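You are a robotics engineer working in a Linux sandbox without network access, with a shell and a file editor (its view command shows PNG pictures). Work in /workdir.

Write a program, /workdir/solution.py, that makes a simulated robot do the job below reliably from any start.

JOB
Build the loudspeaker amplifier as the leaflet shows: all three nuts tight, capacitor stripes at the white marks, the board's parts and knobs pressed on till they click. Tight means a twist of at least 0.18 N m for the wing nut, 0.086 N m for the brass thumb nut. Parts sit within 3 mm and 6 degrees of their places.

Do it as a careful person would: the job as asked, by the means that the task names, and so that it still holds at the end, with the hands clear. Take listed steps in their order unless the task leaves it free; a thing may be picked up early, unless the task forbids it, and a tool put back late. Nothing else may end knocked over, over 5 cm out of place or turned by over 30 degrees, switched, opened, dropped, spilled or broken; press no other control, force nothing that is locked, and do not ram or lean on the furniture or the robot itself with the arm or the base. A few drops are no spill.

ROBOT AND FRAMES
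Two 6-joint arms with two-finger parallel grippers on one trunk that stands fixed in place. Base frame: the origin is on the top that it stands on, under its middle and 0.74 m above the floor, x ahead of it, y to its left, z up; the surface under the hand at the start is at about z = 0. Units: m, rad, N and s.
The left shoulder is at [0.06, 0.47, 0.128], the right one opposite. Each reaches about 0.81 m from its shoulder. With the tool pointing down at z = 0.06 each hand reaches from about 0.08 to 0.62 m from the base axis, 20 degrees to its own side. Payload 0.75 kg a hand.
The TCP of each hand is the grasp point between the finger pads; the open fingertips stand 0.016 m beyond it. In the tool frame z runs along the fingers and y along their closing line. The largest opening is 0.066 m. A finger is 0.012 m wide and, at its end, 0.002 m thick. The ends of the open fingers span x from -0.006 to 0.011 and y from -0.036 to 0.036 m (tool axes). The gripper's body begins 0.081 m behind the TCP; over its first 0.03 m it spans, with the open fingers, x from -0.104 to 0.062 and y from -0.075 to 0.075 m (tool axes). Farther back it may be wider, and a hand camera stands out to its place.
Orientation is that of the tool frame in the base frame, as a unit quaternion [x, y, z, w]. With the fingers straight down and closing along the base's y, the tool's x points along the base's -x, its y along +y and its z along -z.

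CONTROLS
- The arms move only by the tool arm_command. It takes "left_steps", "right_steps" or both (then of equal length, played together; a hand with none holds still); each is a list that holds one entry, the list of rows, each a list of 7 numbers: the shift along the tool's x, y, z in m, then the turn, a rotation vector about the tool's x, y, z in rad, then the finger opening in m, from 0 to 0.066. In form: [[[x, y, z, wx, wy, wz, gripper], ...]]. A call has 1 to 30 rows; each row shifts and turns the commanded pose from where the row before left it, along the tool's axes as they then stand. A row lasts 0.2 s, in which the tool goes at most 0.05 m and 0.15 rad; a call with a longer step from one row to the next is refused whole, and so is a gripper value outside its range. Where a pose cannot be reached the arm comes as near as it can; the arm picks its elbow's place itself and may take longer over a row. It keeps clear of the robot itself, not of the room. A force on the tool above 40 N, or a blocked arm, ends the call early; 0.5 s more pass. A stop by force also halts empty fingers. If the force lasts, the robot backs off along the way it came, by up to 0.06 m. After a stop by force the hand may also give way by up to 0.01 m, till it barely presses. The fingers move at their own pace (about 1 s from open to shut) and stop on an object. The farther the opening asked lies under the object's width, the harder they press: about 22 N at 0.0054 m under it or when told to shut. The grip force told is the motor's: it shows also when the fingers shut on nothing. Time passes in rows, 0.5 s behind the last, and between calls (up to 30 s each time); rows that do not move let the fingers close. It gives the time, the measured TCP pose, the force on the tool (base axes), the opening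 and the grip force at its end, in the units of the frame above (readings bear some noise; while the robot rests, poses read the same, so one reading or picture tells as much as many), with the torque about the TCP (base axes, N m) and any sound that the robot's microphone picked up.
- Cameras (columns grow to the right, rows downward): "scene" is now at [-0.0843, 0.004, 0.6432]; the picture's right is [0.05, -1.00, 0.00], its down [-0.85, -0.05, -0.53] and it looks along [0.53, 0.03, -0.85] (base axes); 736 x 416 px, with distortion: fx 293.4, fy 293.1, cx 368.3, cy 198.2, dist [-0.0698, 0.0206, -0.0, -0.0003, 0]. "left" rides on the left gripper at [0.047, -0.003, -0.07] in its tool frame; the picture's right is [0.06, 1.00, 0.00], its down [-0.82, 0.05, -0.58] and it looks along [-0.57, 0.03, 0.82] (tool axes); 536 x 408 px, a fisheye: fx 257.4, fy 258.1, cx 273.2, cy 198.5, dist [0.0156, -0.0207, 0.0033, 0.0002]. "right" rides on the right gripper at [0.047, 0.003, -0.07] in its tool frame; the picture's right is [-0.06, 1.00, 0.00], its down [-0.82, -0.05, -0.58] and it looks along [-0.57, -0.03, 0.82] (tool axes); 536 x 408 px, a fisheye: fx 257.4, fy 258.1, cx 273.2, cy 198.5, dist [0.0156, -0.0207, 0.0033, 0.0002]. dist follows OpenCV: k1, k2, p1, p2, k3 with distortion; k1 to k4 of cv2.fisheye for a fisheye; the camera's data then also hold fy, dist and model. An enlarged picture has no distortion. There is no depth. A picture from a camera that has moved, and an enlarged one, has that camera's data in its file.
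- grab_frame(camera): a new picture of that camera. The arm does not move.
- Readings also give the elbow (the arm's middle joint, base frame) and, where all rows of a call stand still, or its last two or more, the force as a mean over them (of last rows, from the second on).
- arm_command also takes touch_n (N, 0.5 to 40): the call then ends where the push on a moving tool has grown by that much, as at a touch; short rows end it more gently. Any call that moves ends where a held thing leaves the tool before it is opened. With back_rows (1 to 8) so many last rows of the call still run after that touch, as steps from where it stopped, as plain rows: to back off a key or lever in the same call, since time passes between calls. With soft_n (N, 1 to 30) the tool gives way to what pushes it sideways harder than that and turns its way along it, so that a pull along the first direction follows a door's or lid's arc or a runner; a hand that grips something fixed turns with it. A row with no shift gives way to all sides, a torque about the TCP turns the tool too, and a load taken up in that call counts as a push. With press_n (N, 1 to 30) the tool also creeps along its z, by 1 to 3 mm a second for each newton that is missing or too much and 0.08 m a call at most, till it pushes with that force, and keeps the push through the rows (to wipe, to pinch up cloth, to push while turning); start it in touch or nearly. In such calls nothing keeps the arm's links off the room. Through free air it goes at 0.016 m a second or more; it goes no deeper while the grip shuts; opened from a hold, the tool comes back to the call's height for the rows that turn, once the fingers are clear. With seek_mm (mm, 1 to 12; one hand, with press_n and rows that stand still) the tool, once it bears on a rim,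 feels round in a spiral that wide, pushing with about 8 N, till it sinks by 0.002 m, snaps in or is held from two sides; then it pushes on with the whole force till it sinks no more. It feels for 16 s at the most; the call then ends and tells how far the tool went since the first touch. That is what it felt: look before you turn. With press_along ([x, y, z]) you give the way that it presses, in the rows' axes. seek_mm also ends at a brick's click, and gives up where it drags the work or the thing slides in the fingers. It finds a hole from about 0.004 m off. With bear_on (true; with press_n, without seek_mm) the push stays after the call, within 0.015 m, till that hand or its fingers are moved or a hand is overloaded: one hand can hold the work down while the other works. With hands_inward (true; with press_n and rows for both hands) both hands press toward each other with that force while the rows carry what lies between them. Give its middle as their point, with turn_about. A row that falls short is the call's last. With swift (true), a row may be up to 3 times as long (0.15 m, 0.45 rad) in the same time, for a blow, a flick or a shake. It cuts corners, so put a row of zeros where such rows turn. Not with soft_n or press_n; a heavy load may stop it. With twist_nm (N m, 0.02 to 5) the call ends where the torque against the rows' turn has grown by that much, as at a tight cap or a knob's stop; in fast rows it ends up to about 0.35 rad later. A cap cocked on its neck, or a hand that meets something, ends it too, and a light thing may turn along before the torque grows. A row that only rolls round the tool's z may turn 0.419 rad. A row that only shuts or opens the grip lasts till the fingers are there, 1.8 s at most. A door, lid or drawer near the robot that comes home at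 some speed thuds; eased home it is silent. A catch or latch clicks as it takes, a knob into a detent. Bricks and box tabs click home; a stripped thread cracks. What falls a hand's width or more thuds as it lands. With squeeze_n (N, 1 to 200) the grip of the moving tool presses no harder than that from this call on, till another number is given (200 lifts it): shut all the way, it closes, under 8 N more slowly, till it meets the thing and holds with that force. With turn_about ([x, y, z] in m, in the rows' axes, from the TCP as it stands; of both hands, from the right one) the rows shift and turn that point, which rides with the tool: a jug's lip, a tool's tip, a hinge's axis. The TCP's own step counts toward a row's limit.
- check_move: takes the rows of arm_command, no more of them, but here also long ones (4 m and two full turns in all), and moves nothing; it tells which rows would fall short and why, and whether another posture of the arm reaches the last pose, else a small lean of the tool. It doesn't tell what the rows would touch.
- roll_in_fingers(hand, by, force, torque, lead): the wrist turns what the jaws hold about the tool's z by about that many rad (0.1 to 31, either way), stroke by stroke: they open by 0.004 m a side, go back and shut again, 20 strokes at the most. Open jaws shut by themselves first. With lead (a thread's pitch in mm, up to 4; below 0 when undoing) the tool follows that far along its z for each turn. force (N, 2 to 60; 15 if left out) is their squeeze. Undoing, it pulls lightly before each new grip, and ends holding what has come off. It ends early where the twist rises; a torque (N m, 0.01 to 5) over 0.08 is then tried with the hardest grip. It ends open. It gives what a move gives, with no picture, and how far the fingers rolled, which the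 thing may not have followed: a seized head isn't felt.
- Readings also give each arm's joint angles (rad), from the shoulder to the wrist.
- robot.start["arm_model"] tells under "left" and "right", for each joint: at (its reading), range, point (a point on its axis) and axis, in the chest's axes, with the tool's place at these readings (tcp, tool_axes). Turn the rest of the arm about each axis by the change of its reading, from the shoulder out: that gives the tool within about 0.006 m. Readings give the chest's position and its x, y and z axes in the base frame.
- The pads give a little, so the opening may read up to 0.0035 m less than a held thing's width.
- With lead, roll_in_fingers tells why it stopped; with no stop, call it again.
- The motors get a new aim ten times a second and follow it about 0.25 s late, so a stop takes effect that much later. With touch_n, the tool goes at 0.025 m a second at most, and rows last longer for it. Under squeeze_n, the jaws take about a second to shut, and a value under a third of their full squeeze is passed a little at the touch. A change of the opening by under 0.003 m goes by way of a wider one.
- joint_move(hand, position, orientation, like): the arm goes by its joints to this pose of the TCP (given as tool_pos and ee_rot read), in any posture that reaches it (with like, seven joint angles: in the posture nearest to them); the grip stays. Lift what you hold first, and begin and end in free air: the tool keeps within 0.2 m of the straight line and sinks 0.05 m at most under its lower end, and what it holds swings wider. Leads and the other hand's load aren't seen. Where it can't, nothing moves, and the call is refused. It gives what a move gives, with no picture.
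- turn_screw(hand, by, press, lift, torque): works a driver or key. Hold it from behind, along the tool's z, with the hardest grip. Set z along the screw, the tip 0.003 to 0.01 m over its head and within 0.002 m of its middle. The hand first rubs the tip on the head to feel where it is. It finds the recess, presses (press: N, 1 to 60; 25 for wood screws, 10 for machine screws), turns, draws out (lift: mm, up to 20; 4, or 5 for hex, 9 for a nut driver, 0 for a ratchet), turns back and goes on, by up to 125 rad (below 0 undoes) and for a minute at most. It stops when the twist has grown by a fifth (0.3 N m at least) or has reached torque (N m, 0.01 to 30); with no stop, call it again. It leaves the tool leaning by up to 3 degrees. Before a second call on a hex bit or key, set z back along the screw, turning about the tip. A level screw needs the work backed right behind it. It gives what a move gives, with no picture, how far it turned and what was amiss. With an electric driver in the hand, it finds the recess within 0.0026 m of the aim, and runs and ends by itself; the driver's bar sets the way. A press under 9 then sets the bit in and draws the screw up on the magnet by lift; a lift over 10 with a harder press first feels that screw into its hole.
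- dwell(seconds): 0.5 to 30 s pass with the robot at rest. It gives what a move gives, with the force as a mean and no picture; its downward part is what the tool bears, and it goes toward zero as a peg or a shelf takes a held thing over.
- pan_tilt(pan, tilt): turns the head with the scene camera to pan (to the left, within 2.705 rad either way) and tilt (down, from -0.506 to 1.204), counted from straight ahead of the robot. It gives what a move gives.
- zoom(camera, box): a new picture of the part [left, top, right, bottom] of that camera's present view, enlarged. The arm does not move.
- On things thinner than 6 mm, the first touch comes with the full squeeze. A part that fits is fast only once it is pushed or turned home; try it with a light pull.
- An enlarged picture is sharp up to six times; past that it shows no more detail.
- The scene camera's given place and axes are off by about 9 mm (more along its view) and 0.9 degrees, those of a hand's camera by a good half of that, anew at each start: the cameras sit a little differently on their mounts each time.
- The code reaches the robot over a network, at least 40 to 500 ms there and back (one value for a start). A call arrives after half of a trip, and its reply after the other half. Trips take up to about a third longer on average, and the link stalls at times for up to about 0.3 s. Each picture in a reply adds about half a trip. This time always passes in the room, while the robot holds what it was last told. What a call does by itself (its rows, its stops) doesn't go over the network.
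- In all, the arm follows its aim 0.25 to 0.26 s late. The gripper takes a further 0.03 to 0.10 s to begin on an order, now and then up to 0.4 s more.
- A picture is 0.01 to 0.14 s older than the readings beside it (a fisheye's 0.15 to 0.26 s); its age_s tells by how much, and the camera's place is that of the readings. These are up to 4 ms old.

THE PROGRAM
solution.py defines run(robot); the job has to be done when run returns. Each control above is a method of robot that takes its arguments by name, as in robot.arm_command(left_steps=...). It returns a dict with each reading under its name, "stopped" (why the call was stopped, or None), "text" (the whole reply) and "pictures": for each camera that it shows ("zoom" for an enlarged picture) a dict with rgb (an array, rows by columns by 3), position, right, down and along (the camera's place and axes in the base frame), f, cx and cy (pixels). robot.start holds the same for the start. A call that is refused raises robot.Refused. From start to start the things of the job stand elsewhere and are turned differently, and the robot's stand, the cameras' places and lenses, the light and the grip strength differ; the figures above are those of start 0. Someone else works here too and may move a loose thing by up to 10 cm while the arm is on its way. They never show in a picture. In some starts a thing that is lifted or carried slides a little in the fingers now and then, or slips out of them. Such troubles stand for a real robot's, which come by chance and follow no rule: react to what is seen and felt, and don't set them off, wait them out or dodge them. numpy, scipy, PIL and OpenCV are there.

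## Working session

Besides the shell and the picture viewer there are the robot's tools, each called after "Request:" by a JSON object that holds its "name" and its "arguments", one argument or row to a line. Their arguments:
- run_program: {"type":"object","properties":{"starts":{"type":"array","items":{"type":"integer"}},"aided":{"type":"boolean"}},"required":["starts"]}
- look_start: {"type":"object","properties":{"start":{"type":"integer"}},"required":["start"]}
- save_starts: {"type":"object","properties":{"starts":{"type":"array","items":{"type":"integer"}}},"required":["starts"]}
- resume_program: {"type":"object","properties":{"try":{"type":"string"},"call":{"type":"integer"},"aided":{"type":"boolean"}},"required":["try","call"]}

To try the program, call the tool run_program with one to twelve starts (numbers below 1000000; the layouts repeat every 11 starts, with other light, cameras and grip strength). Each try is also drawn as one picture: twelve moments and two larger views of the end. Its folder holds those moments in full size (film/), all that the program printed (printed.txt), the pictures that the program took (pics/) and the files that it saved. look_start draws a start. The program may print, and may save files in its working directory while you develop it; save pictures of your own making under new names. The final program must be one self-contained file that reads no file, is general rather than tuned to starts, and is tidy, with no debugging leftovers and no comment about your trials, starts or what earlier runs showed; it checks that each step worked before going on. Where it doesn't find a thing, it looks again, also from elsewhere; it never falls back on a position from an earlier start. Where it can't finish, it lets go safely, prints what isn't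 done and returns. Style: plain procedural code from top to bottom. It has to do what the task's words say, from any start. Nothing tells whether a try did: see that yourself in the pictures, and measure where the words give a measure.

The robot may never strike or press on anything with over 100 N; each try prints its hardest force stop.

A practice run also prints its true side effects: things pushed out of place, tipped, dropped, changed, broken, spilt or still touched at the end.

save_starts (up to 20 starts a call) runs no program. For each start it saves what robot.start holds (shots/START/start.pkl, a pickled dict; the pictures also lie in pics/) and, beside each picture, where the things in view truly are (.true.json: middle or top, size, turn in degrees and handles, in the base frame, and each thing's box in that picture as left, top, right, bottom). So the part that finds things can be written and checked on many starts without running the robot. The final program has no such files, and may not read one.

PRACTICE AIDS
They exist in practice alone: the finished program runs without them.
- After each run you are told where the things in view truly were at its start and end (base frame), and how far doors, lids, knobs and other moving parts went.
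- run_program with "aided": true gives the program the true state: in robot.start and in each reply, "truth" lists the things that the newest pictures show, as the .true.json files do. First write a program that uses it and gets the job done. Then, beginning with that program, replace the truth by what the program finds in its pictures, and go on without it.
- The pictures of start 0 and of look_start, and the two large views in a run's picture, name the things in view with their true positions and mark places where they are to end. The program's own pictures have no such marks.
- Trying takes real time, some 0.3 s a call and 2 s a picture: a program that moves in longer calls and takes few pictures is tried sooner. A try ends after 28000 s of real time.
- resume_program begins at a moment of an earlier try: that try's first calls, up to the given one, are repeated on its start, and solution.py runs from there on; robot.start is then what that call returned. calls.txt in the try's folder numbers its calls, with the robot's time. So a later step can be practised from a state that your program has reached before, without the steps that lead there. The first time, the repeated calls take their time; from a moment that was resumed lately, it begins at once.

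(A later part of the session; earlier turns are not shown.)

```bash
cd /workdir && cat src/h_sight.py src/g_clearance.py
```

```text
# ---------------------------------------------------------------- taking pictures

def camera_pose(data):
    left, _, right = np.linalg.svd(np.array([data['right'], data['down'], data['along']]).T)
    return frame(left @ right, data['position'])


def enlarged(camera, left, top, width, height):
    data = call('zoom', camera=camera, box=[float(value) for value in (left, top, left + width, top + height)])['pictures']['zoom']
    return dict(rgb=data['rgb'], f=data['f'], centre=np.array([data['cx'], data['cy']]), pose=camera_pose(data))


def scene_picture(points):
    """A sharp picture from the head of the part of the bench that holds these points, pieced from enlargements."""
    lens = WORLD['scene lens']
    seen = moved(inv(camera_pose(lens)), points)
    matrix = np.array([[lens['f'], 0, lens['cx']], [0, lens['fy'], lens['cy']], [0, 0, 1]])
    spots = cv2.projectPoints(seen, np.zeros(3), np.zeros(3), matrix, np.array(lens['dist'], float))[0][:, 0]
    whole = np.array(lens['rgb'].shape[1::-1])
    size = whole * max(1 / 6, lens['f'] / 1750)
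    low, high = np.clip(spots.min(0), 0, whole - size), np.clip(spots.max(0) - size, 0, whole - size)
    starts = [np.linspace(a, max(a, b), int(np.ceil(max(b - a, 0) / (0.96 * side))) + 1) for a, b, side in zip(low, high, size)]
    tiles = [enlarged('scene', left, top, *size) for top in starts[1] for left in starts[0]]
    f = min(tile['f'] for tile in tiles)
    centre = f * np.max([tile['centre'] / tile['f'] for tile in tiles], 0)
    width, height = (centre + f * np.max([(whole - tile['centre']) / tile['f'] for tile in tiles], 0)).astype(int)
    rgb = np.full((height, width, 3), (150, 120, 90), np.uint8)
    for tile in tiles:
        scale = f / tile['f']
        cv2.warpAffine(tile['rgb'], np.c_[scale * np.eye(2), centre - scale * tile['centre']], (int(width), int(height)),
                       rgb, cv2.INTER_LINEAR, cv2.BORDER_TRANSPARENT)
    return dict(rgb=rgb, f=f, centre=centre, pose=WORLD['scene fix'] @ tiles[0]['pose'], gain=WORLD['scene gain'])


def hand_picture(hand, points=None, margin=12):
    """A picture from a hand's camera, enlarged to these points (or a wide one)."""
    arm = ARMS[hand]
    lens = arm['lens']
    low, high = lens['cx'] - np.array([170, 170 + lens['cx'] - lens['cy']]), np.array([lens['cx'] + 170, lens['cy'] + 150])
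    if points is not None:
        seen = moved(inv(tool_pose(hand) @ arm['mount']), points)
        spots = [lens['cx'], lens['cy']] + unit(seen[:, :2]) * lens['f'] * np.arctan2(norm(seen[:, :2], axis=1), seen[:, 2])[:, None]
        low, high = np.clip(spots.min(0) - margin, [60, 0], [400, 300]), np.clip(spots.max(0) + margin, [130, 70], [476, 380])
    side = np.clip((high - low).max(), 90, 360)
    picture = enlarged(hand, *np.clip((low + high - side) / 2, [40, 0], [496 - side, 408 - side]), side, side)
    arm['joints'] = ideal_joints(hand, picture['pose'] @ inv(arm['told mount']))
    picture.update(pose=tool_pose(hand) @ arm['mount'], gain=arm['gain'])
    note_picture(hand, picture)  # DBG
    return picture


def corners_of(shape, pose, margin=0.0):
    return moved(pose, np.where(np.indices((2, 2, 2)).reshape(3, -1).T, shape['low'] - margin, shape['high'] + margin))


def fingers_of(hand):
    return shape_of(finger_solids(max(ARMS[hand]['width'], 0.0)), 0.5, -20), tool_pose(hand)


def held_by(hand):
    held = ARMS[hand]['held']
    return [(SHAPES[held['kind']], tool_pose(hand) @ held['grip'])] if held else []


def spread_about(point, pose, shifts, turns, axes=np.eye(3)):
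    """A belief about a pose whose spreads hold at a point away from its origin."""
    lever = np.eye(6)
    lever[:3, 3:] = np.cross(np.eye(3), point - pose[:3, 3]).T
    return lever.T @ spread(shifts, turns, axes) @ lever


# ---------------------------------------------------------------- getting to know the arms

def wake(robot):
    WORLD.update(robot=robot, things=[], obstacles=[], misses=[], clicked=False, dice=np.random.default_rng(0))
    for hand in SHOULDERS:
        lens = robot.start['pictures'][hand]
        mount = inv(read_pose(robot.start, hand)) @ camera_pose(lens)
        ARMS[hand] = {'lens': lens, 'told mount': mount, 'mount': mount, 'gain': np.full(3, 1 / 255, np.float32),
                      'base': np.eye(4), 'offsets': np.zeros(6), 'tool': np.eye(4), 'way': np.zeros(6),
                      'aim': np.eye(4), 'loaded': False, 'opening': WIDEST, 'held': None, 'views': []}
    take_readings(robot.start)


def find_mount(hand):
    """Finds how the hand's camera sits, from the fingers that it sees."""
    arm = ARMS[hand]
    belief, worst = spread(4, 0.35), 1.0
    for opening, spans in ((WIDEST, (40, 30, 20, 10, 5, 3, 2)), (0.03, (8, 5, 3, 2))):
        set_grip(hand, opening)
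        shape, pose = fingers_of(hand)
        picture = hand_picture(hand, moved(pose, [(0, y, z) for y in (-0.04, 0.04) for z in (0.016, -0.015)]))
        picture['pose'] = arm['mount']
        found = fit(picture, shape, np.eye(4), belief, spans=spans)
        arm['mount'] = inv(found['pose']) @ arm['mount']
        belief, worst = belief + found['weight'] / 4, min(worst, found['score'])
    note('mount', hand, round(worst, 2), (twist_between(arm['told mount'], arm['mount']) * 1000).round(1))  # DBG
    set_grip(hand, WIDEST)
    return worst > 0.45


def view_poses(hand, area, reach, count):
    """Varied poses, well clear of everything, from which the hand's camera sees the ground within reach (x, y) of a frame."""
    poses, dice = [], WORLD['dice']
    for _ in range(600):
        target = moved(area, [*dice.uniform(-1, 1, 2) * reach, 0])
        outward = np.arctan2(*(target - SHOULDERS[hand])[1::-1])
        pose = (about_z(outward) @ frame(rotation([dice.uniform(-0.6, 0.6), dice.uniform(-0.75, 0.25), 0]))
                @ about_z(dice.uniform(-2.7, 2.7)) @ about_y(np.pi))
        camera = pose @ ARMS[hand]['mount']
        poses.append(shift(*target - camera[:3, 3] - camera[:3, 2] * dice.uniform(0.16, 0.27)) @ pose)
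    poses = np.array(poses)
    joints = joints_for(hand, poses)
    sight = (poses @ ARMS[hand]['mount'])[:, 2, 2]
    good = within_limits(hand, joints) & (abs(joints[:, 3]) < 1.2) & (joints[:, 2] > 0.55) & (sight < -0.55)
    if not good.any():
        return []
    good[good] = gaps(hand, joints[good], hand_balls(WIDEST), room())[1].min(1) > 0.03
    chosen = list(np.nonzero(good)[0][:1])
    while len(chosen) < min(count, good.sum()):
        apart = norm((joints[:, None] - joints[chosen]) * [2, 2, 1.5, 1.2, 1.2, 0.4], axis=2).min(1)
        chosen.append(np.argmax(apart * good))
    return poses[sorted(chosen, key=lambda index: joints[index, 5])]


def bench_view(hand, unsure):
    """Finds the tool's true pose from the chassis, the trays and the mat in a wide picture, and keeps it."""
    arm, chassis = ARMS[hand], WORLD['chassis']
    picture, loose = hand_picture(hand), things_in_place()
    shape, _ = fingers_of(hand)
    spot, paint, _ = faces(picture, SHAPES['chassis'], chassis, [fingers_of(hand)])
    columns, rows = spot[paint == PAINT['grey']].astype(int).T
    if len(rows) < 15:
        return
    picture['gain'] = white_balance(picture['rgb'][rows, columns])
    starts = [picture['pose']]
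    if unsure:
        poses = search(picture, SHAPES['chassis'], [chassis @ about_z(a) for a in np.linspace(-0.09, 0.09, 7)], 0.04,
                       [fingers_of(hand)] + loose, 50)
        starts += [chassis @ inv(pose) @ picture['pose'] for pose in poses[:2]]
    best = dict(score=0.5)
    for camera in starts:
        for spans in ((16, 12, 9, 7, 5), (4, 3, 2)):
            found = fit(dict(picture, pose=camera), WORLD['bench'], np.eye(4), spread_about(chassis[:3, 3], np.eye(4), 15, 3),
                        loose + [(shape, camera @ inv(arm['mount']))], spans)
            camera = inv(found['pose']) @ camera
        if found['score'] > best['score'] and found['count'] > 60:
            best = dict(found, pose=camera @ inv(arm['mount']), joints=arm['joints'], gain=picture['gain'])
    if 'joints' in best:
        floor = inv(spread_about(best['pose'][:3, 3], np.eye(4), 0.5, 0.08))
        arm['views'].append(dict(best, root=np.linalg.cholesky(inv(4 * inv(best['weight'] + np.eye(6)) + floor)).T))
        arm['gain'] = np.median([view['gain'] for view in arm['views']], 0)
    note('view', hand, round(best['score'], 2), 'joints' in best and (twist_between(tool_pose(hand), best['pose']) * 1000).round(1))  # DBG


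def fit_arm(hand):
    """Sets the arm's errors (its joints' offsets, how it stands, how its fingers sit) to agree with the views."""
    arm = ARMS[hand]
    spreads = np.array([15, 10, 15, 30, 22, 40, 12, 12, 2, 3, 3, 0.1, 0.8, 0.6, 1.5, 3, 3, 2]) / 1000
    stand_point = shift(*SHOULDERS[hand])

    def misses(errors):
        scaled = errors * spreads
        arm.update(offsets=scaled[:6], base=nudged(stand_point, scaled[6:12]) @ inv(stand_point), tool=nudged(np.eye(4), scaled[12:]))
        each = [view['root'] @ twist_between(np.eye(4), view['pose'] @ inv(tool_pose(hand, view['joints']))) for view in arm['views']]
        return np.concatenate([miss / (1 + (miss @ miss) / 30) ** 0.35 for miss in each] + [errors])

    arm['errors'] = least_squares(misses, arm.get('errors', np.zeros(18)), diff_step=None, max_nfev=15).x
    misses(arm['errors'])


def calibrate(hand):
    """Learns where the hand truly is for its readings, from views of the bench."""
    arm = ARMS[hand]
    for count in (9, 5, 5):
        for pose in view_poses(hand, WORLD['chassis'], (0.11, 0.05), count):
            travel(hand, pose, rest=2)
            bench_view(hand, len(arm['views']) < 4)
            if arm['views']:
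                fit_arm(hand)
        if len(arm['views']) >= 7:
            note('arm', hand, (arm['offsets'] * 1000).round(), arm['gain'] * 255)  # DBG
            return
    raise RuntimeError(f'the {hand} hand\'s camera does not find the chassis')


# ---------------------------------------------------------------- looking over the bench

def bench_picture():
    return scene_picture([(x, y, 0) for x in (-0.05, 0.3, 0.66) for y in (-0.42, 0.58)])


def survey():
    """Takes the arms out of the way and finds the fixtures and the parts from the head."""
    for hand, arm in ARMS.items():
        follow(hand, sweep(hand, [arm['joints'], joints_for(hand, rest_pose(hand))]), 2)
    for pan, tilt in ((0.0, 1.0), (0.15, 0.9), (-0.1, 1.1)):
        call('pan_tilt', pan=pan, tilt=tilt)
        WORLD.update({'scene lens': call('grab_frame', camera='scene')['pictures']['scene'],
                      'scene fix': np.eye(4), 'scene gain': np.full(3, 1 / 255, np.float32)})
        picture = bench_picture()
        told = picture['pose']
        if find_fixtures(picture):
            WORLD.update({'scene fix': picture['pose'] @ inv(told), 'scene gain': picture['gain']})
            WORLD['things'] = [dict(kind=kind, pose=None, last=WORLD['mat'], seat=None, done=False, fumbles=0)
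                               for kind in PARTS for _ in range(PARTS[kind][0])]
            find_things(picture)
            return
    raise RuntimeError('the chassis and the trays are not to be seen')


def loose_things(kind):
    held = [arm['held'] for arm in ARMS.values()]
    return [thing for thing in WORLD['things']
            if thing['kind'] == kind and thing['seat'] is None and not any(thing is one for one in held)]


def is_there(picture, thing):
    shape, pose = SHAPES[thing['kind']], thing['pose']
    others = near(things_in_place(thing) + fixtures()[1:], pose[:3, 3], 0.06)
    return fit(picture, shape, pose, spread((2, 2, 0.7), (2, 2, 5)), others, (7, 5, 3, 2))['score'] > GOOD_SCORE


def find_things(picture):
    """Looks in a scene picture for each loose thing that is missing or isn't where it was."""
    hands = [(shape_of([box('side', -25, 0, 180, 150, -260, -70), box('side', 0, 0, 60, 130, -70, 16)], None), tool_pose(hand))
             for hand in ARMS]
    doubted = [thing for kind in PARTS for thing in loose_things(kind) if thing['pose'] is None or not is_there(picture, thing)]
    former = [(thing['kind'], thing['pose']) for thing in doubted if thing['pose'] is not None]
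    for thing in doubted:
        thing['pose'] = None
    for kind in PARTS:
        wanted = [thing for thing in doubted if thing['kind'] == kind]
        poses = find_kind(picture, kind, hands) if wanted else []
        poses += [pose for one, pose in former if one == kind and all(norm((pose - new)[:3, 3]) > 0.015 for new in poses)]
        for thing, pose in zip(wanted, poses):
            thing['pose'] = pose
        if wanted: note('found', kind, len(wanted), [pose[:3, 3].round(3) for pose in poses[:len(wanted)]])  # DBG


def look_over():
    """Takes the arms out of the way, and finds anew from the head what has moved."""
    for hand in ARMS:
        park(hand)
    picture = bench_picture()
    note_scene(picture)  # DBG
    for kind in FIXTURES[1:]:
        pose, others = WORLD[kind], things_in_place() + fixtures()[:1]
        found = fit(picture, SHAPES[kind], pose, spread((5, 5, 0.3), (0.1, 0.1, 2)), others, (16, 12, 8, 5, 3, 2))
        if found['edges'] < 0.3:
            wider = best_fit(picture, kind, [pose @ about_z(angle) for angle in np.radians(np.arange(-36, 37, 3))], 0.11,
                             spread((15, 15, 0.3), (0.1, 0.1, 3)), fixtures()[:1])
            wider = fit(picture, SHAPES[kind], wider['pose'], spread((5, 5, 0.3), (0.1, 0.1, 2)), others, (5, 3, 2))
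            found = wider if wider['edges'] > found['edges'] + 0.1 else found
        note('fixture', kind, found['edges'], twist_between(pose, found['pose']) * 1000)  # DBG
        if kind == 'chassis':
            follow_chassis(pose, found['pose'])
        elif norm((found['pose'] - pose)[:3, 3]) > 2 * MM:
            WORLD[kind] = shift(*found['pose'][:2, 3]) @ about_z(heading(found['pose']))
    find_things(picture)


def hunt(thing):
    """Looks for a missing thing with the hands' cameras: from all sides where it was last, then over the whole bench."""
    last = thing['last'][:3, 3] * [1, 1, 0]
    spots = [np.array([x, y, 0]) for x in (0.08, 0.23, 0.38, 0.52) for y in np.arange(-0.32, 0.5, 0.16)]
    for spot, count in [(last, 4)] + [(spot, 1) for spot in sorted(spots, key=lambda spot: norm(spot - last))]:
        hand = min(ARMS, key=lambda hand: abs(norm(spot - SHOULDERS[hand]) - 0.4))
        ARMS[hand]['opening'] = WIDEST
        for pose in view_poses(hand, shift(*spot), (0.02, 0.02), count):
            travel(hand, pose, rest=2)
            picture = hand_picture(hand)
            note_fit('hunt', picture, [])  # DBG
            poses = find_kind(picture, thing['kind'], [fingers_of(hand)])
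            if poses:
                thing['pose'] = poses[0]
                return
    raise RuntimeError(f'the {thing["kind"]} is not to be found')


# ---------------------------------------------------------------- keeping clear

def body_balls():
    """Balls (x, y, z, radius in the tool frame) round the gripper's body, with a margin."""
    balls = [(x, y, -93, 20) for x in (-17, 17) for y in np.linspace(-63, 63, 7)]
    balls += [(x, y, z, 19) for x, z in ((-103, -115), (-85, -122), (-68, -132), (-45, -125)) for y in (-12, 12)]
    return np.array(balls + [(51, 0, -89, 17), (-12, 0, -125, 36), (0, 0, -165, 34), (0, 0, -200, 36)]) * MM


def finger_balls():
    """Balls that fill one finger, with y counted from its tip's inner face."""
    balls = []
    for z in (15.3, 12.5, 9, 4.5, -1.5, -9, -18, -30):
        inner, outer = 0.1 * (16 - z), 1.4 + 0.45 * (16 - z)
        low, high, radius = -1.9 - 0.365 * (16 - z), 8.05 + 0.195 * (16 - z), (outer - inner) / 2
        count = int((high - low - 2 * radius) / (radius + 2)) + 2
        balls += [(x, inner + radius, z, radius) for x in np.linspace(low + radius, high - radius, count)]
    return np.array(balls + [(x, 20, z, 14) for x in (-16, 0, 16) for z in (-50, -68)]) * MM


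BODY_BALLS, FINGER_BALLS = body_balls(), finger_balls()
FAR = 0.033


def hand_balls(opening, held=None):
    fingers = FINGER_BALLS + [0, opening / 2, 0, 0]
    balls = [BODY_BALLS, fingers, fingers * [1, -1, 1, 1]]
    if held:
        shape = SHAPES[held['kind']]
        points = moved(held['grip'], shape['point'][::len(shape['point']) // 50])
        balls.append(np.c_[points, np.zeros(len(points))])
    return np.vstack(balls)


def bulk(thing):
    """Solids, in the base frame, that enclose a loose thing."""
    kind, pose = thing['kind'], thing['pose']
    solids = [solid for solid in SOLIDS[kind] if solid[1][:, 2].max() > 0.005 or solid[1][:, 2].min() < 0]
    if kind != 'board':
        low, high = SHAPES[kind]['low'] / MM, SHAPES[kind]['high'] / MM
        upright_round = (PARTS[kind][2] == 0 or kind == 'capacitor') and abs(pose[2, 2]) > 0.99
        solids = [box('side', 0, 0, *(high - low)[:2], low[2], high[2], high[1] * upright_round)]
    return [(paint, moved(pose, corners), radius) for paint, corners, radius in solids]


def room(but=None, margin=2.5 * MM):
    """All that a hand could hit, grown by a margin; fingertips may graze the surfaces that things rest on."""
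    solids = [box('side', 300, 0, 2000, 2000, -100, 0)] + WORLD['obstacles']
    solids += [(paint, moved(WORLD[kind], corners), radius) for kind in FIXTURES[1:] for paint, corners, radius in SOLIDS[kind]]
    solids += [solid for thing in WORLD['things'] if thing is not but and thing['pose'] is not None for solid in bulk(thing)]
    shape = shape_of(solids, None)
    offset = shape['offset'] + margin
    offset[:, 1] -= margin + 1.3 * MM
    return dict(shape, offset=offset, radius=np.where(shape['radius'] > 0, shape['radius'] + margin, 10.0))


def gaps(hand, joints, balls, space):
    """For each posture and each ball of the hand and the arm: its centre and its distance from the nearest solid, up to FAR."""
    arm = ARMS[hand]
    pose, corner, elbow, wrist = links(hand, joints + arm['offsets'])
    pose = arm['base'] @ pose @ arm['tool']
    limbs = [SHOULDERS[hand] + (corner - SHOULDERS[hand]) * share for share in (0.6, 0.8, 1)]
    limbs += [elbow + (wrist - elbow) * share for share in np.linspace(0, 0.85, 6)]
    centres = np.concatenate([balls[:, :3] @ np.swapaxes(pose[:, :3, :3], 1, 2) + pose[:, None, :3, 3],
                              moved(arm['base'], np.stack(limbs, 1))], 1).astype(np.float32)
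    radii = np.r_[balls[:, 3], np.full(len(limbs), 0.042)]
    reach = np.tile(radii.astype(np.float32), len(joints)) + FAR
    order = np.argsort(centres[..., 2].ravel() - reach)
    (x, y, z), reach = centres.reshape(-1, 3)[order].T.copy(), reach[order]
    bottom, distance = z - reach, reach.copy()
    for normal, offset, middle, radius, corners in zip(*(space[key] for key in ('normal', 'offset', 'middle', 'radius', 'corners'))):
        low, high = corners.min(0), corners.max(0)
        end = np.searchsorted(bottom, np.float32(high[2]))
        use = np.nonzero((abs(x[:end] - np.float32(low[0] + high[0]) / 2) < reach[:end] + np.float32(high[0] - low[0]) / 2)
                         & (abs(y[:end] - np.float32(low[1] + high[1]) / 2) < reach[:end] + np.float32(high[1] - low[1]) / 2))[0]
        away = (normal @ [x[use], y[use], z[use]] - offset[:, None]).max(0)
        distance[use] = np.minimum(distance[use], np.maximum(away, np.hypot(x[use] - middle[0], y[use] - middle[1]) - radius))
    distance[order] = distance.copy()
    return centres, distance.reshape(len(joints), -1) - radii


def sweep(hand, corners, pace=0.033):
    """Joint readings along straight lines between postures, so close that the tool moves at most pace at a time."""
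    path = []
    for start, end in zip(corners, corners[1:]):
        poses = links(hand, np.linspace(start, end, 9))[0]
        travel = norm(np.diff(poses[:, :3, 3], axis=0), axis=1).max()
        turn = norm(np.diff(poses[:, :3, :3], axis=0), axis=(1, 2)).max() / np.sqrt(2)
        path += list(np.linspace(start, end, int(8 * max(travel, turn * 0.27) / pace) + 2)[1:])


def route(hand, goal):
    """Postures by way of which the arm gets to the goal with room to spare, or None."""
    arm = ARMS[hand]
    start, space = arm['joints'], room(arm['held'], 0.0)
    balls = hand_balls(max(arm['opening'], arm['width']), arm['held'])
    lifts = [np.array([0, shoulder, elbow, 0, 0, 0]) for shoulder, elbow in
             ((0, 0), (-0.05, 0), (0, -0.15), (-0.12, 0), (0.1, -0.4), (-0.22, 0), (0.25, -0.7), (-0.35, 0), (-0.4, 0.3))]
    ways = [[start, goal]] + [[start, start + lifts[a], goal + lifts[b], goal]
                              for a, b in sorted(np.ndindex(len(lifts), len(lifts)), key=sum)[1:]]
    rest = joints_for(hand, rest_pose(hand))
    ways += [[start, start + lifts[a], rest, goal + lifts[b], goal] for a in (3, 4) for b in (3, 4)]
    best, best_slack = None, -0.012
    for way in ways:
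        if not all(ARMS[hand]['offsets'][2] + corner[2] > 0.3 for corner in way[1:]):
            continue
        centres, gap = gaps(hand, np.vstack([start, sweep(hand, way, 0.016)]), balls, space)
        needed = np.minimum(*(gap[end] - 0.002 + 0.3 * norm(centres - centres[end], axis=2) for end in (0, -1)))
        slack = (gap - np.minimum(needed, 0.02)).min()
        if slack > best_slack:
            best, best_slack = way, slack
        if slack >= 0:
            break
    note('route', hand, best and len(best), round(best_slack * 1000, 1))  # DBG
    return best


def rest_pose(hand):
    side = np.sign(SHOULDERS[hand][1])
    return shift(0.28, 0.43 * side, 0.31) @ about_y(np.pi)


def travel(hand, pose, rest=1):
    """Takes the tool through free air to a pose; the other arm makes way first."""
    for other in ARMS:
        if other != hand:
            park(other)
    drive(hand, pose, rest)


def park(hand):
    if norm(tool_pose(hand)[:3, 3] - rest_pose(hand)[:3, 3]) > 0.03:
        drive(hand, rest_pose(hand), 0)


def drive(hand, pose, rest):
    way = route(hand, joints_for(hand, pose))
    if way is None:
        raise RuntimeError('there is no clear way for the arm')
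    follow(hand, sweep(hand, way), rest)
```

```bash
cd /workdir && cat src/i_plan.py dev/dbg.py dev/xp.py mk.sh
```

```text
# ---------------------------------------------------------------- choosing a hand, a grip and a place

# In the leaflet's order: what carries the part, its seats there, and how far above a seat it meets its guide (mm).
STEPS = {
    'pad': ('chassis', [(*BOLT, PLATE)], 47),
    'transformer': ('chassis', [(*BOLT, 11)], 44),
    'disc': ('chassis', [(*BOLT, 41)], 14),
    'wing nut': ('chassis', [(*BOLT, 44)], 11),
    'spacer': ('chassis', [(BOARD_MIDDLE + x, y, PLATE) for x, y in STUDS], 23),
    'board': ('chassis', [(BOARD_MIDDLE, 0, 22)], 11),
    'thumb nut': ('board', [(x, y, 0) for x, y in STUDS[:2]], 9),
    'capacitor': ('board', CAPACITOR_SEATS, 6),
    'sink': ('board', [SINK_SEAT], 6),
    'card': ('board', [CARD_SEAT], 6),
    'fuse': ('board', [FUSE_SEAT], 6),
    'red knob': ('board', KNOB_SEATS[:1], 8),
    'black knob': ('board', KNOB_SEATS[1:], 8),
}

# Where the pads hold a part, its widths for closing lines spaced evenly round it, and how low the fingertips may reach (mm).
GRIPS = {
    'pad': ((0, 0, 0), [56], -0.8),
    'transformer': ((0, 0, 14), [58.5], 2),
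    'disc': ((0, 0, 0), [44], -0.8),
    'wing nut': ((0, 0, 6.7), [13, 32] * 2, 1.2),
    'spacer': ((0, 0, 6.5), [12], 1.2),
    'board': ((-2, 2, 9), [21.7, 15.5] * 2, 4),
    'thumb nut': ((0, 0, 7.5), [16], 2),
    'capacitor': ((0, 0, 17), [22] * 12, 2),
    'fuse': ((0, 0, 7), [4.7, 18.8] * 2, 1.2),
    'card': ((0, 0, 16), [5.6, 38] * 2, 2),
    'sink': ((0, 0, 17), [14, 36] * 2, 2),
    'red knob': ((0, 0, 8.5), [17.7], 2),
    'black knob': ((0, 0, 8.5), [17.7], 2),
}
# For each nut: its thread's pitch (mm), the turn of a stroke (rad), and two readings of the twist (N m, with the wrist's
# friction): the one to stop at, and the least that shows it tight when the fingers slip on it before that.
NUTS = {'wing nut': (1.0, np.pi, 0.34, 0.28), 'thumb nut': (0.7, 4.2, 0.24, 0.125)}
PAD_POINT = np.array([3, 0, 12]) * MM
HOVER = 0.03
PLAY = 0.009
MOVE_COST = 1.5


def carrier_pose(kind):
    if STEPS[kind][0] == 'chassis':
        return WORLD['chassis']
    return next(thing['pose'] for thing in WORLD['things'] if thing['kind'] == 'board')


def free_seats(kind):
    """The seats for this kind that are still empty, in the frame of what carries them."""
    taken = [thing['seat'] for thing in WORLD['things'] if thing['kind'] == kind and thing['done']]
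    return [shift(*np.array(place) * MM) for place in STEPS[kind][1]
            if all(norm(seat[:2, 3] - np.array(place[:2]) * MM) > MM for seat in taken)]


def grasps(kind):
    """The ways to hold a part: the tool's poses in the part's frame, and the widths between the fingers."""
    point, widths, floor = GRIPS[kind]
    poses, spans = [], []
    for index, pitch in ((index, pitch) for index in range(len(widths)) for pitch in np.radians(np.arange(-180, 180, 5))):
        pose = about_y(np.pi + pitch) @ shift(*-PAD_POINT)
        tips = moved(pose, [(-1.9 * MM, 0, 0.016), (8.05 * MM, 0, 0.016)]) / MM + [0, 0, point[2]]
        depth = max(widths[(index + len(widths) // 4) % len(widths)] / 2 - 0.8, 0)
        back = -np.sign(np.sin(pitch)) * min(0, depth - (-np.sign(np.sin(pitch)) * tips[:, 0]).max())
        up = max(0, floor - tips[:, 2].min()) - max(0, tips[:, 2].max() + 1 - SHAPES[kind]['high'][2] / MM) * (abs(pitch) > 1.6)
        poses.append(shift(*np.array(point) * MM) @ about_z(2 * np.pi * index / len(widths)) @ shift(back * MM, 0, up * MM) @ pose)
        spans.append(widths[index] * MM)
    return np.array(poses), np.array(spans)


def reach_costs(hand, poses, holds, rise=HOVER, wrist=0.0):
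    """How awkward each grasp of a part in each pose is for an arm, the room left aside; infinite where it can't be done."""
    upright = np.einsum('pk,gkc->pgc', poses[:, 2, :3], holds[:, :3, :3])
    where = np.nonzero((abs(upright[..., 1]) < 0.3) & (upright[..., 2] < 0) & (upright[..., 0] > -0.86) & (upright[..., 0] < 0.72))
    tools = poses[where[0]] @ holds[where[1]]
    cost = 0.4 * upright[where][:, 0] ** 2 + 10 * upright[where][:, 1] ** 2
    for height in (0, rise):
        joints = joints_for(hand, raised(tools, height)) + ARMS[hand]['offsets']
        spare = np.minimum(joints - JOINTS_LOW, JOINTS_HIGH - joints)
        cost += np.where(spare.min(1) > 0, 3 * (np.maximum(0.25 - spare, 0) ** 2).sum(1), np.inf)
    costs = np.full(upright.shape[:2], np.inf, np.float32)
    costs[where] = cost + 0.03 * joints[:, 3] ** 2 + 0.005 * (joints[:, 5] - wrist) ** 2
    return costs


def mind_room(hand, costs, poses, holds, openings, space):
    """Adds to the costs of grasps for lack of room."""
    for opening in set(openings):
        where = np.nonzero(np.isfinite(costs) & (openings == opening))
        if len(where[0]):
            balls = hand_balls(min(opening, WIDEST))
            gap = gaps(hand, joints_for(hand, poses[where[0]] @ holds[where[1]]), balls, space)[1]
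            body = np.minimum(gap[:, :len(BODY_BALLS)].min(1), gap[:, len(balls):].min(1))
            beside = gap[:, :len(balls)][:, balls[:, 2] < 0.005].min(1)
            lack = np.maximum(1 - body / 0.012, 0) + 0.4 * np.maximum(1 - beside / 0.005, 0) + np.maximum(-gap.min(1) / (0.7 * MM), 0)
            costs[where] += np.where(gap.min(1) > -3 * MM, lack, np.inf)


def free_spots(size, space):
    """Level spots with room for a part of this size: some that both arms get near, and some that are wide open."""
    spots = np.mgrid[0.06:0.52:0.015, -0.34:0.44:0.015, 0:1].reshape(3, -1).T
    spots = spots[in_work_area(spots)]
    spots[:, 2] = [level_at(spot) for spot in spots]
    clear = np.maximum((np.einsum('spc,nc->nsp', space['normal'][:, 2:], spots) - space['offset'][:, 2:]).max(2),
                       norm(spots[:, None, :2] - space['middle'][:, :2], axis=2) - space['radius'])
    clear = np.where(space['offset'][:, 1] > spots[:, 2:] + MM, clear, 1.0).min(1) - size
    strain = np.array([norm((spots - shoulder)[:, :2], axis=1) for shoulder in SHOULDERS.values()])
    merit = np.minimum(clear, 0.03) + 0.1 * np.minimum(norm(spots[:, :2], axis=1), 0.22)
    chosen = []
    for count, excess in ((10, strain.max(0) - 0.54), (13, abs(strain[0] - 0.4) - 0.05), (16, abs(strain[1] - 0.4) - 0.05)):
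        for index in np.argsort(0.3 * np.maximum(excess, 0) - merit):
            if len(chosen) < count and clear[index] > 0.006 and all(norm(spots[index] - spot) > 0.045 for spot in chosen):
                if all(abs(level_at(spots[index] + polar(size + 0.004, way, 0)) - spots[index, 2]) < MM for way in range(0, 360, 45)):
                    chosen.append(spots[index])
    return chosen


def resting_ways(kind):
    """The ways in which a part can be set down for a new grip; a round one lies with its y level."""
    ways = []
    for way in rest_poses(kind, 0.0):
        if way[2, 2] > 0.5:
            ways += [way @ spin for spin in spins(kind)]
        elif way[2, 2] > -0.5 and kind != 'wing nut':
            ways += [way @ about_z(roll) for roll in ((np.pi / 2, -np.pi / 2) if is_round(kind) else (0,))]
    return np.array(ways)


def is_round(kind):
    return len(set(GRIPS[kind][1])) == 1


def spins(kind):
    """The turns about its axis that leave a part looking the same."""
    count = PARTS[kind][2] or 24
    return [about_z(2 * np.pi * index / count) for index in range(count)]


def seat_costs(hand, kind, goals, holds, openings, space):
    """How awkward each grasp is for putting the part on each seat."""
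    lean = np.arccos(np.clip(-holds[:, 2, 2], -1, 1))
    entry = STEPS[kind][2] * MM
    goals = raised(goals, entry / 2 if kind in NUTS else 0.002 if kind in ('pad', 'disc') else 0.0)
    costs = reach_costs(hand, goals, holds, entry + 0.02, -2.0 * (kind in NUTS))
    costs += 25 * lean if kind in NUTS else 1.5 * lean ** 2
    mind_room(hand, costs, goals, holds, openings, space)
    return costs


def plan(thing, holder=None, direct=True):
    """The next move for a part: straight to a seat, or to a resting place from which it gets there in the fewest moves.

    For a part that a hand holds already, the move starts from that grip; without direct, it has to be set down first.
    """
    kind, space = thing['kind'], room(thing)
    pose = tool_pose(holder) @ thing['grip'] if holder else thing['pose']
    holds, widths = grasps(kind)
    lying = is_round(kind) and abs(pose[2, 2]) < 0.7
    rolled = about_z(np.arctan2(-thing['grip'][1, 0], thing['grip'][1, 1]) if holder and is_round(kind) else
                     np.arctan2(pose[2, 1], pose[2, 0]) if lying else 0.0)
    ends = [np.eye(4)] + [shift(z=0.012) @ about_y(np.pi)] * int(kind == 'spacer' and lying)
    starts, ways = np.array([pose @ rolled @ end @ spin for end in ends for spin in spins(kind)]), resting_ways(kind)
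    if kind == 'capacitor' or holder:
        holds, starts, ways = rolled @ holds, starts @ inv(rolled), ways @ inv(rolled)
    if holder:
        holds, widths = np.vstack([holds, inv(thing['grip'])[None]]), np.r_[widths, thing['width']]
        taking = np.full((len(ARMS), 1, len(holds)), np.inf)
        taking[list(ARMS).index(holder), 0, -1] = 0
    else:
        taking = np.array([reach_costs(hand, starts, holds) for hand in ARMS])
        for hand, costs in zip(ARMS, taking):
            mind_room(hand, costs, starts, holds, widths + PLAY, space)
    seats = [seat @ spin for seat in free_seats(kind) for spin in spins('thumb nut' if kind in NUTS else kind)]
    goals = carrier_pose(kind) @ np.array(seats)
    seating = np.array([seat_costs(hand, kind, goals, holds, widths + 0.7 * PLAY, space) for hand in ARMS])
    if not direct:
        seating[..., -1] = np.inf
    spots = free_spots(SHAPES[kind]['size'], space) if (taking + seating.min(1)[:, None]).min() > MOVE_COST else []
    rests = np.array([shift(*spot) @ ways for spot in spots]).reshape(-1, 4, 4)
    resting = np.array([reach_costs(hand, rests, holds) for hand in ARMS])
    checked = np.zeros(len(rests), bool)
    while True:
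        onward, ahead = seating.min(1), np.full(len(rests), np.inf, np.float32)
        for _ in range(3 if spots else 0):
            ahead = np.minimum(ahead, MOVE_COST + (resting + onward[:, None]).min((0, 2)))
            onward = np.minimum(onward, (resting + ahead[:, None]).min(1))
        total = taking + onward[:, None]
        if np.isinf(total.min()):
            note('no plan', kind, pose[:3, 3].round(3), np.isfinite(taking).sum((1, 2)), np.isfinite(seating).sum((1, 2)), len(spots))  # DBG
            return dict(cost=np.inf)
        arm, start, hold = np.unravel_index(total.argmin(), total.shape)
        move = dict(thing=thing, hand=list(ARMS)[arm], cost=float(total.min()), width=widths[hold], start=starts[start], hold=holds[hold])
        if seating[arm, :, hold].min() <= onward[arm, hold]:
            return dict(move, seat=seats[seating[arm, :, hold].argmin()], goal=goals[seating[arm, :, hold].argmin()])
        rest = (resting[arm, :, hold] + ahead).argmin()
        if checked[rest]:
            return dict(move, seat=None, goal=rests[rest])
        there = slice(rest - rest % len(ways), rest - rest % len(ways) + len(ways))
        for hand, costs in zip(ARMS, resting):
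            mind_room(hand, costs[there], rests[there], holds, widths + PLAY, space)
        checked[there] = True

# ---- development helpers (never part of the final file)
import pickle, time, os, copy
np.set_printoptions(precision=2, suppress=True, linewidth=200)
DBG = dict(calls=0, pics=0, time=0.0, t0=time.time(), truth=None)
def _txt(a):
    if isinstance(a, (float, np.floating)): return '%.3g' % a
    return str(a)
def note(*a):
    with open('notes.txt', 'a') as f: f.write('[%d p%d %.0fs] ' % (DBG['calls'], DBG['pics'], DBG['time']) + ' '.join(_txt(x) for x in a) + '\n')
def _dump(x):
    with open('log.pkl', 'ab') as f: pickle.dump(x, f)
def note_call(control, arguments, reply):
    DBG['calls'] += 1; DBG['time'] = reply.get('time', DBG['time']); DBG['pics'] += len(reply.get('pictures') or {})
    if 'sound' in reply['text'].lower() or 'click' in reply['text'] or 'heard' in reply['text']: note('SOUND', [l for l in reply['text'].split('\n') if not l.startswith(('left', 'right', 'chest', 'head', 'time'))])
    if reply.get('truth') is not None: DBG['truth'] = reply['truth']
    _dump(dict(what='call', n=DBG['calls'], pic=DBG['pics'], control=control, arguments=arguments,
               reply={k: v for k, v in reply.items() if k != 'pictures' and (k != 'truth' or reply.get('pictures'))},
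               tools={h: tool_pose(h) for h in ARMS}))
def _state(full=False):
    arms = {h: {k: v for k, v in a.items() if full or k not in ('lens', 'views')} for h, a in ARMS.items()}
    world = {k: v for k, v in WORLD.items() if k != 'robot' and (full or k not in ('scene lens', 'bench', 'obstacles'))}
    if full:
        for d, k in [(a, 'lens') for a in arms.values()] + [(world, 'scene lens')]:
            if k in d: d[k] = dict(d[k], rgb=np.zeros(d[k]['rgb'].shape[:2] + (0,), 'u1'))
    return world, arms
def note_picture(tag, picture):
    _dump(dict(what='picture', tag=tag, n=DBG['calls'], pic=DBG['pics'], picture={k: v for k, v in picture.items() if k != 'rgb'}, state=_state()))
def checkpoint(tag='', *extra):
    with open('state_%04d.pkl' % DBG['calls'], 'wb') as f: pickle.dump((_state(True), DBG['calls'], extra), f)
    note('CHECKPOINT', tag)
def restore(robot, path):
    (world, arms), DBG['calls'], *extra = pickle.load(open(path, 'rb'))
    WORLD.update(world, robot=robot); ARMS.update(arms); take_readings(robot.start)
    for a in ARMS.values(): a.setdefault('aim', np.eye(4)); a.setdefault('loaded', False)
    WORLD.setdefault('misses', []); WORLD.setdefault('clicked', False); WORLD.setdefault('dice', np.random.default_rng(0))
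    for t in WORLD['things']: t.setdefault('seat', None); t.setdefault('fumbles', 0); t.setdefault('last', WORLD['mat'])
    return extra[0] if extra else None
def note_fit(tag, picture, things, others=()):
    im = np.ascontiguousarray(picture['rgb'][:, :, ::-1])
    for i, (s, T) in enumerate(things):
        e = outline(picture, s, T, [t for j, t in enumerate(things) if j != i] + list(others), 6)
        if len(e['spot']) == 0: continue
        off, m = match_edges(picture, e, 2)
        for p, a, b in zip(e['spot'], off, m):
            cv2.circle(im, tuple(int(v) for v in p * 8), 7, (0, 255, 0) if abs(a) < 1 and b > 0.3 else (255, 0, 255), -1, cv2.LINE_AA, 3)
    cv2.putText(im, '%d %s' % (DBG['calls'], tag), (4, 18), 0, 0.6, (0, 255, 255), 2)
    os.makedirs('fits', exist_ok=True)
    cv2.imwrite('fits/%04d_%s.jpg' % (DBG['calls'], tag.replace(' ', '_')), im)
def note_scene(picture):
    os.makedirs('fits', exist_ok=True)
    cv2.imwrite('fits/%04d_scene.jpg' % DBG['calls'], picture['rgb'][:, :, ::-1])
    _dump(dict(what='scene', n=DBG['calls'], picture={k: v for k, v in picture.items() if k != 'rgb'}, state=_state()))

TN = ['wing']
def tru():
    return [(x['name'][:12], x['centre'], x['foot_top_z'], x['yaw'], x['tilt']) for x in DBG['truth'] or [] if any(n in x['name'] for n in TN)]
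def snap(hand, tag, points=None):
    p = hand_picture(hand, points); note_fit(tag, p, [])
    note('truth', tag, tru())
def say(r, hand, tag=''):
    t = [l for l in r['text'].split('\n') if not l.startswith(('left', 'right', 'chest', 'head', 'time'))]
    T = tool_pose(hand)
    note(' ', tag, 'xyz', T[:3, 3] * 1000, 'q6 %.3f w %.1f' % (ARMS[hand]['joints'][5], ARMS[hand]['width'] * 1000), 'F', r[hand + '_ft_force'], 'Tz %.3f' % (read_pose(r, hand)[:3, 2] @ r[hand + '_wrist_torque']), r['stopped'], t)
    return r
#!/bin/sh
cd /workdir; cat "$@" > solution.py; python3 -m py_compile solution.py
```

```bash
cd /workdir && cat src/e_survey.py
```

```text
# ---------------------------------------------------------------- what is where

# WORLD holds what is known of the room: the pose of each fixture and the list of loose things.
WORLD = dict(things=[], obstacles=[])
GOOD_SCORE = 0.33


def fixtures():
    return [(SHAPES[kind], WORLD[kind]) for kind in FIXTURES if kind in WORLD]


def things_in_place(but=None):
    return [(SHAPES[thing['kind']], thing['pose']) for thing in WORLD['things']
            if thing is not but and thing['pose'] is not None]


def near(things, point, radius):
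    return [(shape, pose) for shape, pose in things if norm(moved(pose, shape['centre']) - point) < radius + shape['size']]


def follow_chassis(old, new):
    """Slides the chassis, with all that is on it, as a frame on it has gone from one pose to another."""
    change = shift(*new[:2, 3]) @ about_z(twist_between(old, new)[5]) @ shift(*-old[:2, 3])
    WORLD['chassis'] = change @ WORLD['chassis']
    for thing in WORLD['things']:
        if thing['seat'] is not None and thing['pose'] is not None:
            thing['pose'] = change @ thing['pose']


def level_at(point):
    """The height of the surface that a small thing would rest on here."""
    level = 0.0
    decks = [(WORLD[kind], size, height) for kind, size, height in
             (('small tray', (113, 82), 14), ('large tray', (135, 90), 8), ('chassis', (135, 70), PLATE))]
    decks += [(WORLD['large tray'] @ shift(0.098, y), (13, 13), 20) for y in (-0.048, 0.048)]
    decks += [(thing['pose'], (75, 55), 0) for thing in WORLD['things'] if thing['kind'] == 'board' and thing['done']]
    for pose, size, height in decks:
        if (abs(moved(inv(pose), point)[:2]) < np.array(size) * MM).all():
            level = max(level, pose[2, 3] + height * MM)
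    return level


def tray_seats(kind):
    return [WORLD['small tray'] @ shift(x * MM, y * MM, 14 * MM) @ about_z(np.pi / 2) for x, y in TRAY_HOLES.get(kind, ())]


def turns(kind, count):
    ways = PARTS[kind][2]
    return [about_z(angle) for angle in np.arange(count // ways if ways else 1) * 2 * np.pi / count]


def rest_poses(kind, level):
    """The ways a thing can rest on a surface, each with its middle above the origin."""
    shape = SHAPES[kind]
    ways = []
    if kind not in ('card', 'fuse', 'sink'):
        ways += [(turn, -shape['low'][2]) for turn in turns(kind, 36 if kind == 'board' else 24)]
    if kind in ('thumb nut', 'red knob', 'black knob'):
        ways.append((about_x(np.pi), shape['high'][2]))
    if kind not in ('board', 'pad', 'disc', 'transformer'):
        ways += [(about_z(angle) @ about_x(np.pi / 2), shape['high'][1])
                 for angle in np.arange(12 if kind == 'spacer' else 24) * np.pi / 12]
    return [frame(turn, (*-moved(turn, shape['centre'])[:2], level + height)) for turn, height in ways]


def best_fit(picture, kind, poses, reach, belief, others, tries=3):
    """Searches for a thing in these poses and fits the likeliest ones."""
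    shape = SHAPES[kind]
    best = unseen(poses[0])
    for pose in search(picture, shape, poses, reach, others, 45 if shape['size'] > 0.06 else 22)[:tries]:
        middle = moved(pose, shape['centre'])
        rough = facing(picture, middle, 1.5 * shape['size'], shape['size'] / (110 if shape['size'] > 0.06 else 40))
        found = fit(rough, shape, pose, belief, others, (7, 5, 3), step=3)
        found = fit(picture, shape, found['pose'], belief, others, (5, 3, 2), pose)
        if found['score'] > best['score']:
            best = found
    if kind in ('capacitor', 'sink') and best['score'] > 0.1:
        ends = [np.eye(4)] + [shift(z=0.03) @ about_y(np.pi)] * int(best['pose'][2, 2] < 0.5)
        rolls = turns(kind, 36 if kind == 'capacitor' else 2)
        pose = likeliest(picture, shape, [best['pose'] @ end @ roll for end in ends for roll in rolls], others)
        best = fit(picture, shape, pose, belief, others, (3, 2))
    return best


def examine(picture, kind, spot, others):
    """Tries a thing of this kind at a spot of a scene picture, on each surface that it could stand on."""
    shape = SHAPES[kind]
    belief = spread((10, 10, 8), (7, 7, 15)) if kind == 'board' else spread((10, 10, 0.7), (3, 3, 15))
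    rise = shape['centre'][2] - shape['low'][2]
    around = [on_level(picture, spot, height + rise) + (dx, dy, 0) for height in (0, 0.02)
              for dx, dy in ((0, 0), (0.008, 0), (-0.008, 0), (0, 0.008), (0, -0.008))]
    best = unseen(np.eye(4))
    for level in [0.014] if kind == 'board' else sorted({level_at(point) for point in around}):
        point = on_level(picture, spot, level + rise)
        poses = [shift(*point[:2]) @ pose for pose in rest_poses(kind, level)]
        poses += [seat @ turn for seat in tray_seats(kind) if norm(seat[:2, 3] - point[:2]) < 0.02 and level > 0.01
                  for turn in turns(kind, 24 if kind == 'capacitor' else 2)]
        found = best_fit(picture, kind, poses, 0.006 + 0.3 * shape['size'], belief, near(others, point, 0.06),
                         6 if kind == 'wing nut' else 3)
        if kind != 'board' and abs(level_at(moved(found['pose'], shape['centre'])) - level) > MM:
            found['score'] *= 0.8
        found['score'] *= min(1.0, found['share'] / 0.6) ** 2
        if found['score'] > best['score']:
            best = found
    return best


def shrunk(picture, factor):
    return dict(picture, rgb=cv2.resize(picture['rgb'], None, fx=1 / factor, fy=1 / factor, interpolation=cv2.INTER_AREA),
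                f=picture['f'] / factor, centre=(picture['centre'] + 0.5) / factor - 0.5)


def in_work_area(points):
    x, y = points[..., 0], points[..., 1]
    inside = (x > -0.07) & (x < 0.68) & (y > WORLD['kit edge'] - 0.02) & (y < WORLD['wall'] - 0.01)
    for foot, right, left in WORLD['leaflets']:
        inside &= (x < foot) | (y < right) | (y > left)
    for cx, cy, radius in ((0, 0, 0.055), (0.05, 0.47, 0.105), (0.05, -0.47, 0.105)):
        inside &= np.hypot(x - cx, y - cy) > radius
    return inside


def paint_spots(picture, kind, known):
    """Middles of the patches of a thing's paint in a scene picture that no known thing accounts for."""
    small = shrunk(picture, 2)
    mask = likeness(to_hsv(small, small['rgb']), PAINT[PARTS[kind][1]]) > 0.75
    spots = np.c_[columns, rows]
    keep = in_work_area(on_level(small, spots, 0.008))
    eye = small['pose'][:3, 3]
    keep[keep] = np.isinf(cast_all([(grown(shape), pose) for shape, pose in known], eye,
                                   unit(rays_through(small, spots[keep])))[0])
    mask[rows[~keep], columns[~keep]] = False
    mask = cv2.morphologyEx(mask.astype(np.uint8), cv2.MORPH_OPEN, np.ones((2, 2)))
    count, _, stats, middles = cv2.connectedComponentsWithStats(cv2.morphologyEx(mask, cv2.MORPH_CLOSE, np.ones((7, 7))))
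    spots = []
    for index in range(1, count):
        size = SHAPES[kind]['size'] * small['f'] / norm(on_level(small, middles[index], 0) - eye)
        if (0.02 if kind == 'wing nut' else 0.2) < stats[index, cv2.CC_STAT_AREA] / size ** 2 < 6:
            spots.append(middles[index] * 2 + 0.5)
    return spots


def grown(shape, margin=1.5 * MM):
    """The shape made a little larger all round, for ray casting."""
    return dict(shape, offset=shape['offset'] + margin, extent=shape['extent'] + 2 * margin,
                radius=np.where(shape['radius'] > 0, shape['radius'] + margin, 0))


def misses_at(kind, pose):
    """How often a hand has come in vain for such a thing here."""
    return sum(one == kind and norm((place - pose)[:3, 3]) < 0.012 for one, place in WORLD['misses'])


def find_kind(picture, kind, hands):
    """The poses of all the unknown things of one kind that a wide picture shows, the surest first."""
    known = things_in_place() + hands
    masked = known + [(SHAPES['chassis'], WORLD['chassis'])] * (PARTS[kind][1] in ('grey', 'white'))
    found = [examine(picture, kind, spot, known + fixtures()[1:]) for spot in paint_spots(picture, kind, masked)]
    for candidate in found:
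        candidate['score'] *= 0.6 ** misses_at(kind, candidate['pose'])
    sure = []
    for candidate in sorted(found, key=lambda one: -one['score']):
        if candidate['score'] > GOOD_SCORE and all(norm(candidate['pose'][:3, 3] - one['pose'][:3, 3]) > 0.012 for one in sure):
            sure.append(candidate)
    note('find', kind, [round(float(one['score']), 2) for one in found])  # DBG
    return [one['pose'] for one in sure]


def top_view(picture):
    """The bench seen straight from above: its colours and the place of each cell."""
    x, y = np.meshgrid(np.arange(0.0, 0.7, 0.003), np.arange(-0.5, 0.66, 0.003), indexing='ij')
    points = np.stack([x, y, 0 * x], -1)
    small = shrunk(picture, 4)
    return cv2.remap(small['rgb'], pixels(small, points).astype(np.float32), None, cv2.INTER_LINEAR), points


def patches(mask, least):
    """The connected patches of a mask with at least so many cells, the largest first."""
    count, labels, stats, _ = cv2.connectedComponentsWithStats(
        cv2.morphologyEx(mask.astype(np.uint8), cv2.MORPH_OPEN, np.ones((3, 3))))
    return [labels == 1 + index for index in np.argsort(-stats[1:, cv2.CC_STAT_AREA]) if stats[1 + index, cv2.CC_STAT_AREA] >= least]


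def white_balance(colours, brightness=0.55):
    """Gains that make the chassis plate, of which these are colours, a middle grey."""
    return (brightness / np.maximum(np.median(colours, 0), 1)).astype(np.float32)


def find_fixtures(picture):
    """Finds the mat, the chassis and the trays, and corrects the picture's colours and its camera's pose by them."""
    top, points = top_view(picture)
    hsv = to_hsv(picture, top)
    blue = patches((abs(hsv[..., 0] - 207) < 14) & (hsv[..., 1] > 0.32) & (points[..., 1] > -0.34), 150)
    if not blue:
        return False
    cells = points[np.any(blue, 0)]
    low, high = cells.min(0), cells.max(0)
    over_mat = ((points[..., 1] > low[1]) & (points[..., 1] < high[1]) & (points[..., 0] < high[0] + 0.012)
                & (points[..., 0] > 0.08))
    grey = patches(over_mat & (hsv[..., 1] < 0.26) & (hsv[..., 2] > 0.2) & (abs(hsv[..., 0] - 35) > 25) | over_mat & (hsv[..., 1] < 0.13), 1500)
    if not grey:
        return False
    picture['gain'] = white_balance(top[grey[0]])
    hsv = to_hsv(picture, top)
    (x, y), sides, angle = cv2.minAreaRect(points[grey[0]][:, :2].astype(np.float32))
    lengthwise = np.radians(angle if sides[0] > sides[1] else angle + 90)
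    loose = spread(15, 1.2)
    found = {'mat': best_fit(picture, 'mat', [shift(*(low + high) / 2) @ about_z(a) for a in (-0.03, 0, 0.03)], 0.08, loose, [], 1)}
    level_camera(picture, found)
    flat = spread((15, 15, 1), (0.3, 0.3, 3))
    found['chassis'] = best_fit(picture, 'chassis', [shift(x, y) @ about_z(lengthwise + a) for a in (0, np.pi)], 0.03, flat, [])
    middle = found['mat']['pose'][:3, 3]
    for kind, offset, reach in (('small tray', (-0.03, -0.25, 0), 0.07), ('large tray', (-0.03, 0.24, 0), 0.1)):
        poses = [shift(*middle + offset) @ about_z(a) for a in np.radians(np.arange(-42, 43, 3))]
        found[kind] = best_fit(picture, 'stocked tray' if kind == 'large tray' else kind, poses, reach, flat,
                               [(SHAPES['mat'], found['mat']['pose'])])
    for _ in range(2):
        for kind in FIXTURES:
            others = [(SHAPES[other], found[other]['pose']) for other in FIXTURES if other != kind]
            found[kind] = fit(picture, SHAPES[kind], found[kind]['pose'], spread(3, 0.5), others, (4, 3, 2))
        level_camera(picture, found)
    note('fixtures', {kind: round(found[kind]['score'], 2) for kind in FIXTURES})  # DBG
    if min(one['score'] for one in found.values()) < 0.18 or found['chassis']['score'] < 0.35:
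        return False
    WORLD.update({kind: found[kind]['pose'] for kind in FIXTURES})
    WORLD['bench'] = shape_of([(paint, moved(WORLD[kind], corners), radius) for kind in FIXTURES
                               for paint, corners, radius in SOLIDS[kind]], 1.5)
    find_surroundings(picture)
    return True


def level_camera(picture, found):
    """Moves the camera so that the fixtures lie flat on the bench, and settles their poses."""
    total, pull, levers = np.diag(np.diag(spread(20, 2))[2:5]), np.zeros(3), {}
    for kind, one in found.items():
        x, y, z = one['pose'][:3, 3]
        levers[kind] = np.array([z, -one['pose'][1, 2], one['pose'][0, 2]]), np.array([[1, y, -x], [0, 1, 0], [0, 0, 1]])
        weight = inv(inv(one['weight'] + spread(50, 10))[2:5, 2:5] + inv(spread(0.7, 0.05))[2:5, 2:5])
        total += levers[kind][1].T @ weight @ levers[kind][1]
        pull -= levers[kind][1].T @ weight @ levers[kind][0]
    lift, roll, pitch = np.linalg.solve(total, pull)
    correction = frame(rotation([roll, pitch, 0]), (0, 0, lift))
    picture['pose'] = correction @ picture['pose']
    for kind, one in found.items():
        weight = one['weight'] + spread(50, 10)
        off = levers[kind][0] + levers[kind][1] @ [lift, roll, pitch]
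        dx, dy, turn = np.linalg.solve(weight[np.ix_([0, 1, 5], [0, 1, 5])], weight[[0, 1, 5], 2:5] @ off)
        pose = correction @ one['pose']
        one['pose'] = shift(pose[0, 3] + dx, pose[1, 3] + dy) @ about_z(heading(pose) + turn)


def find_surroundings(picture):
    """Finds what the arms have to keep clear of: the wall, the other kit on its red mat, the leaflets."""
    top, points = top_view(picture)
    x, y = points[:, 0, 0], points[0, :, 1]
    far, middle = WORLD['mat'][0, 3] + 0.1575, WORLD['mat'][1, 3]
    WORLD['wall'], WORLD['kit edge'] = middle + 0.52, middle - 0.405
    paper = to_hsv(picture, top)[..., 1] < 0.16
    strip = paper[(x > far + 0.045) & (x < far + 0.065)].mean(0) * (y > WORLD['kit edge']) * (y < WORLD['wall'] - 0.03)
    centre = y[np.convolve(strip, np.ones(int(0.436 / (y[1] - y[0]))), 'same').argmax()]
    foot = x[((paper[:, abs(y - centre) < 0.2].mean(1) > 0.5) & (x > far) | (x > far + 0.04)).argmax()]
    WORLD['leaflets'] = [(foot, centre - 0.218, centre + 0.218), (far + 0.003, middle - 0.88, middle - 0.448)]
    solids = [(paint, moved(WORLD['mat'], corners), radius) for paint, corners, radius in ROOM_BY_THE_MAT] + ROBOT_STAND
    for foot, right, left in np.array(WORLD['leaflets']) / MM:
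        solids.append(block('side', *([(x, y, z) for x, y in ((front, right), (950, right), (950, left), (front, left))]
                                      for front, z in ((foot, 0), (foot + 148, 265)))))
    WORLD['obstacles'] = solids
```

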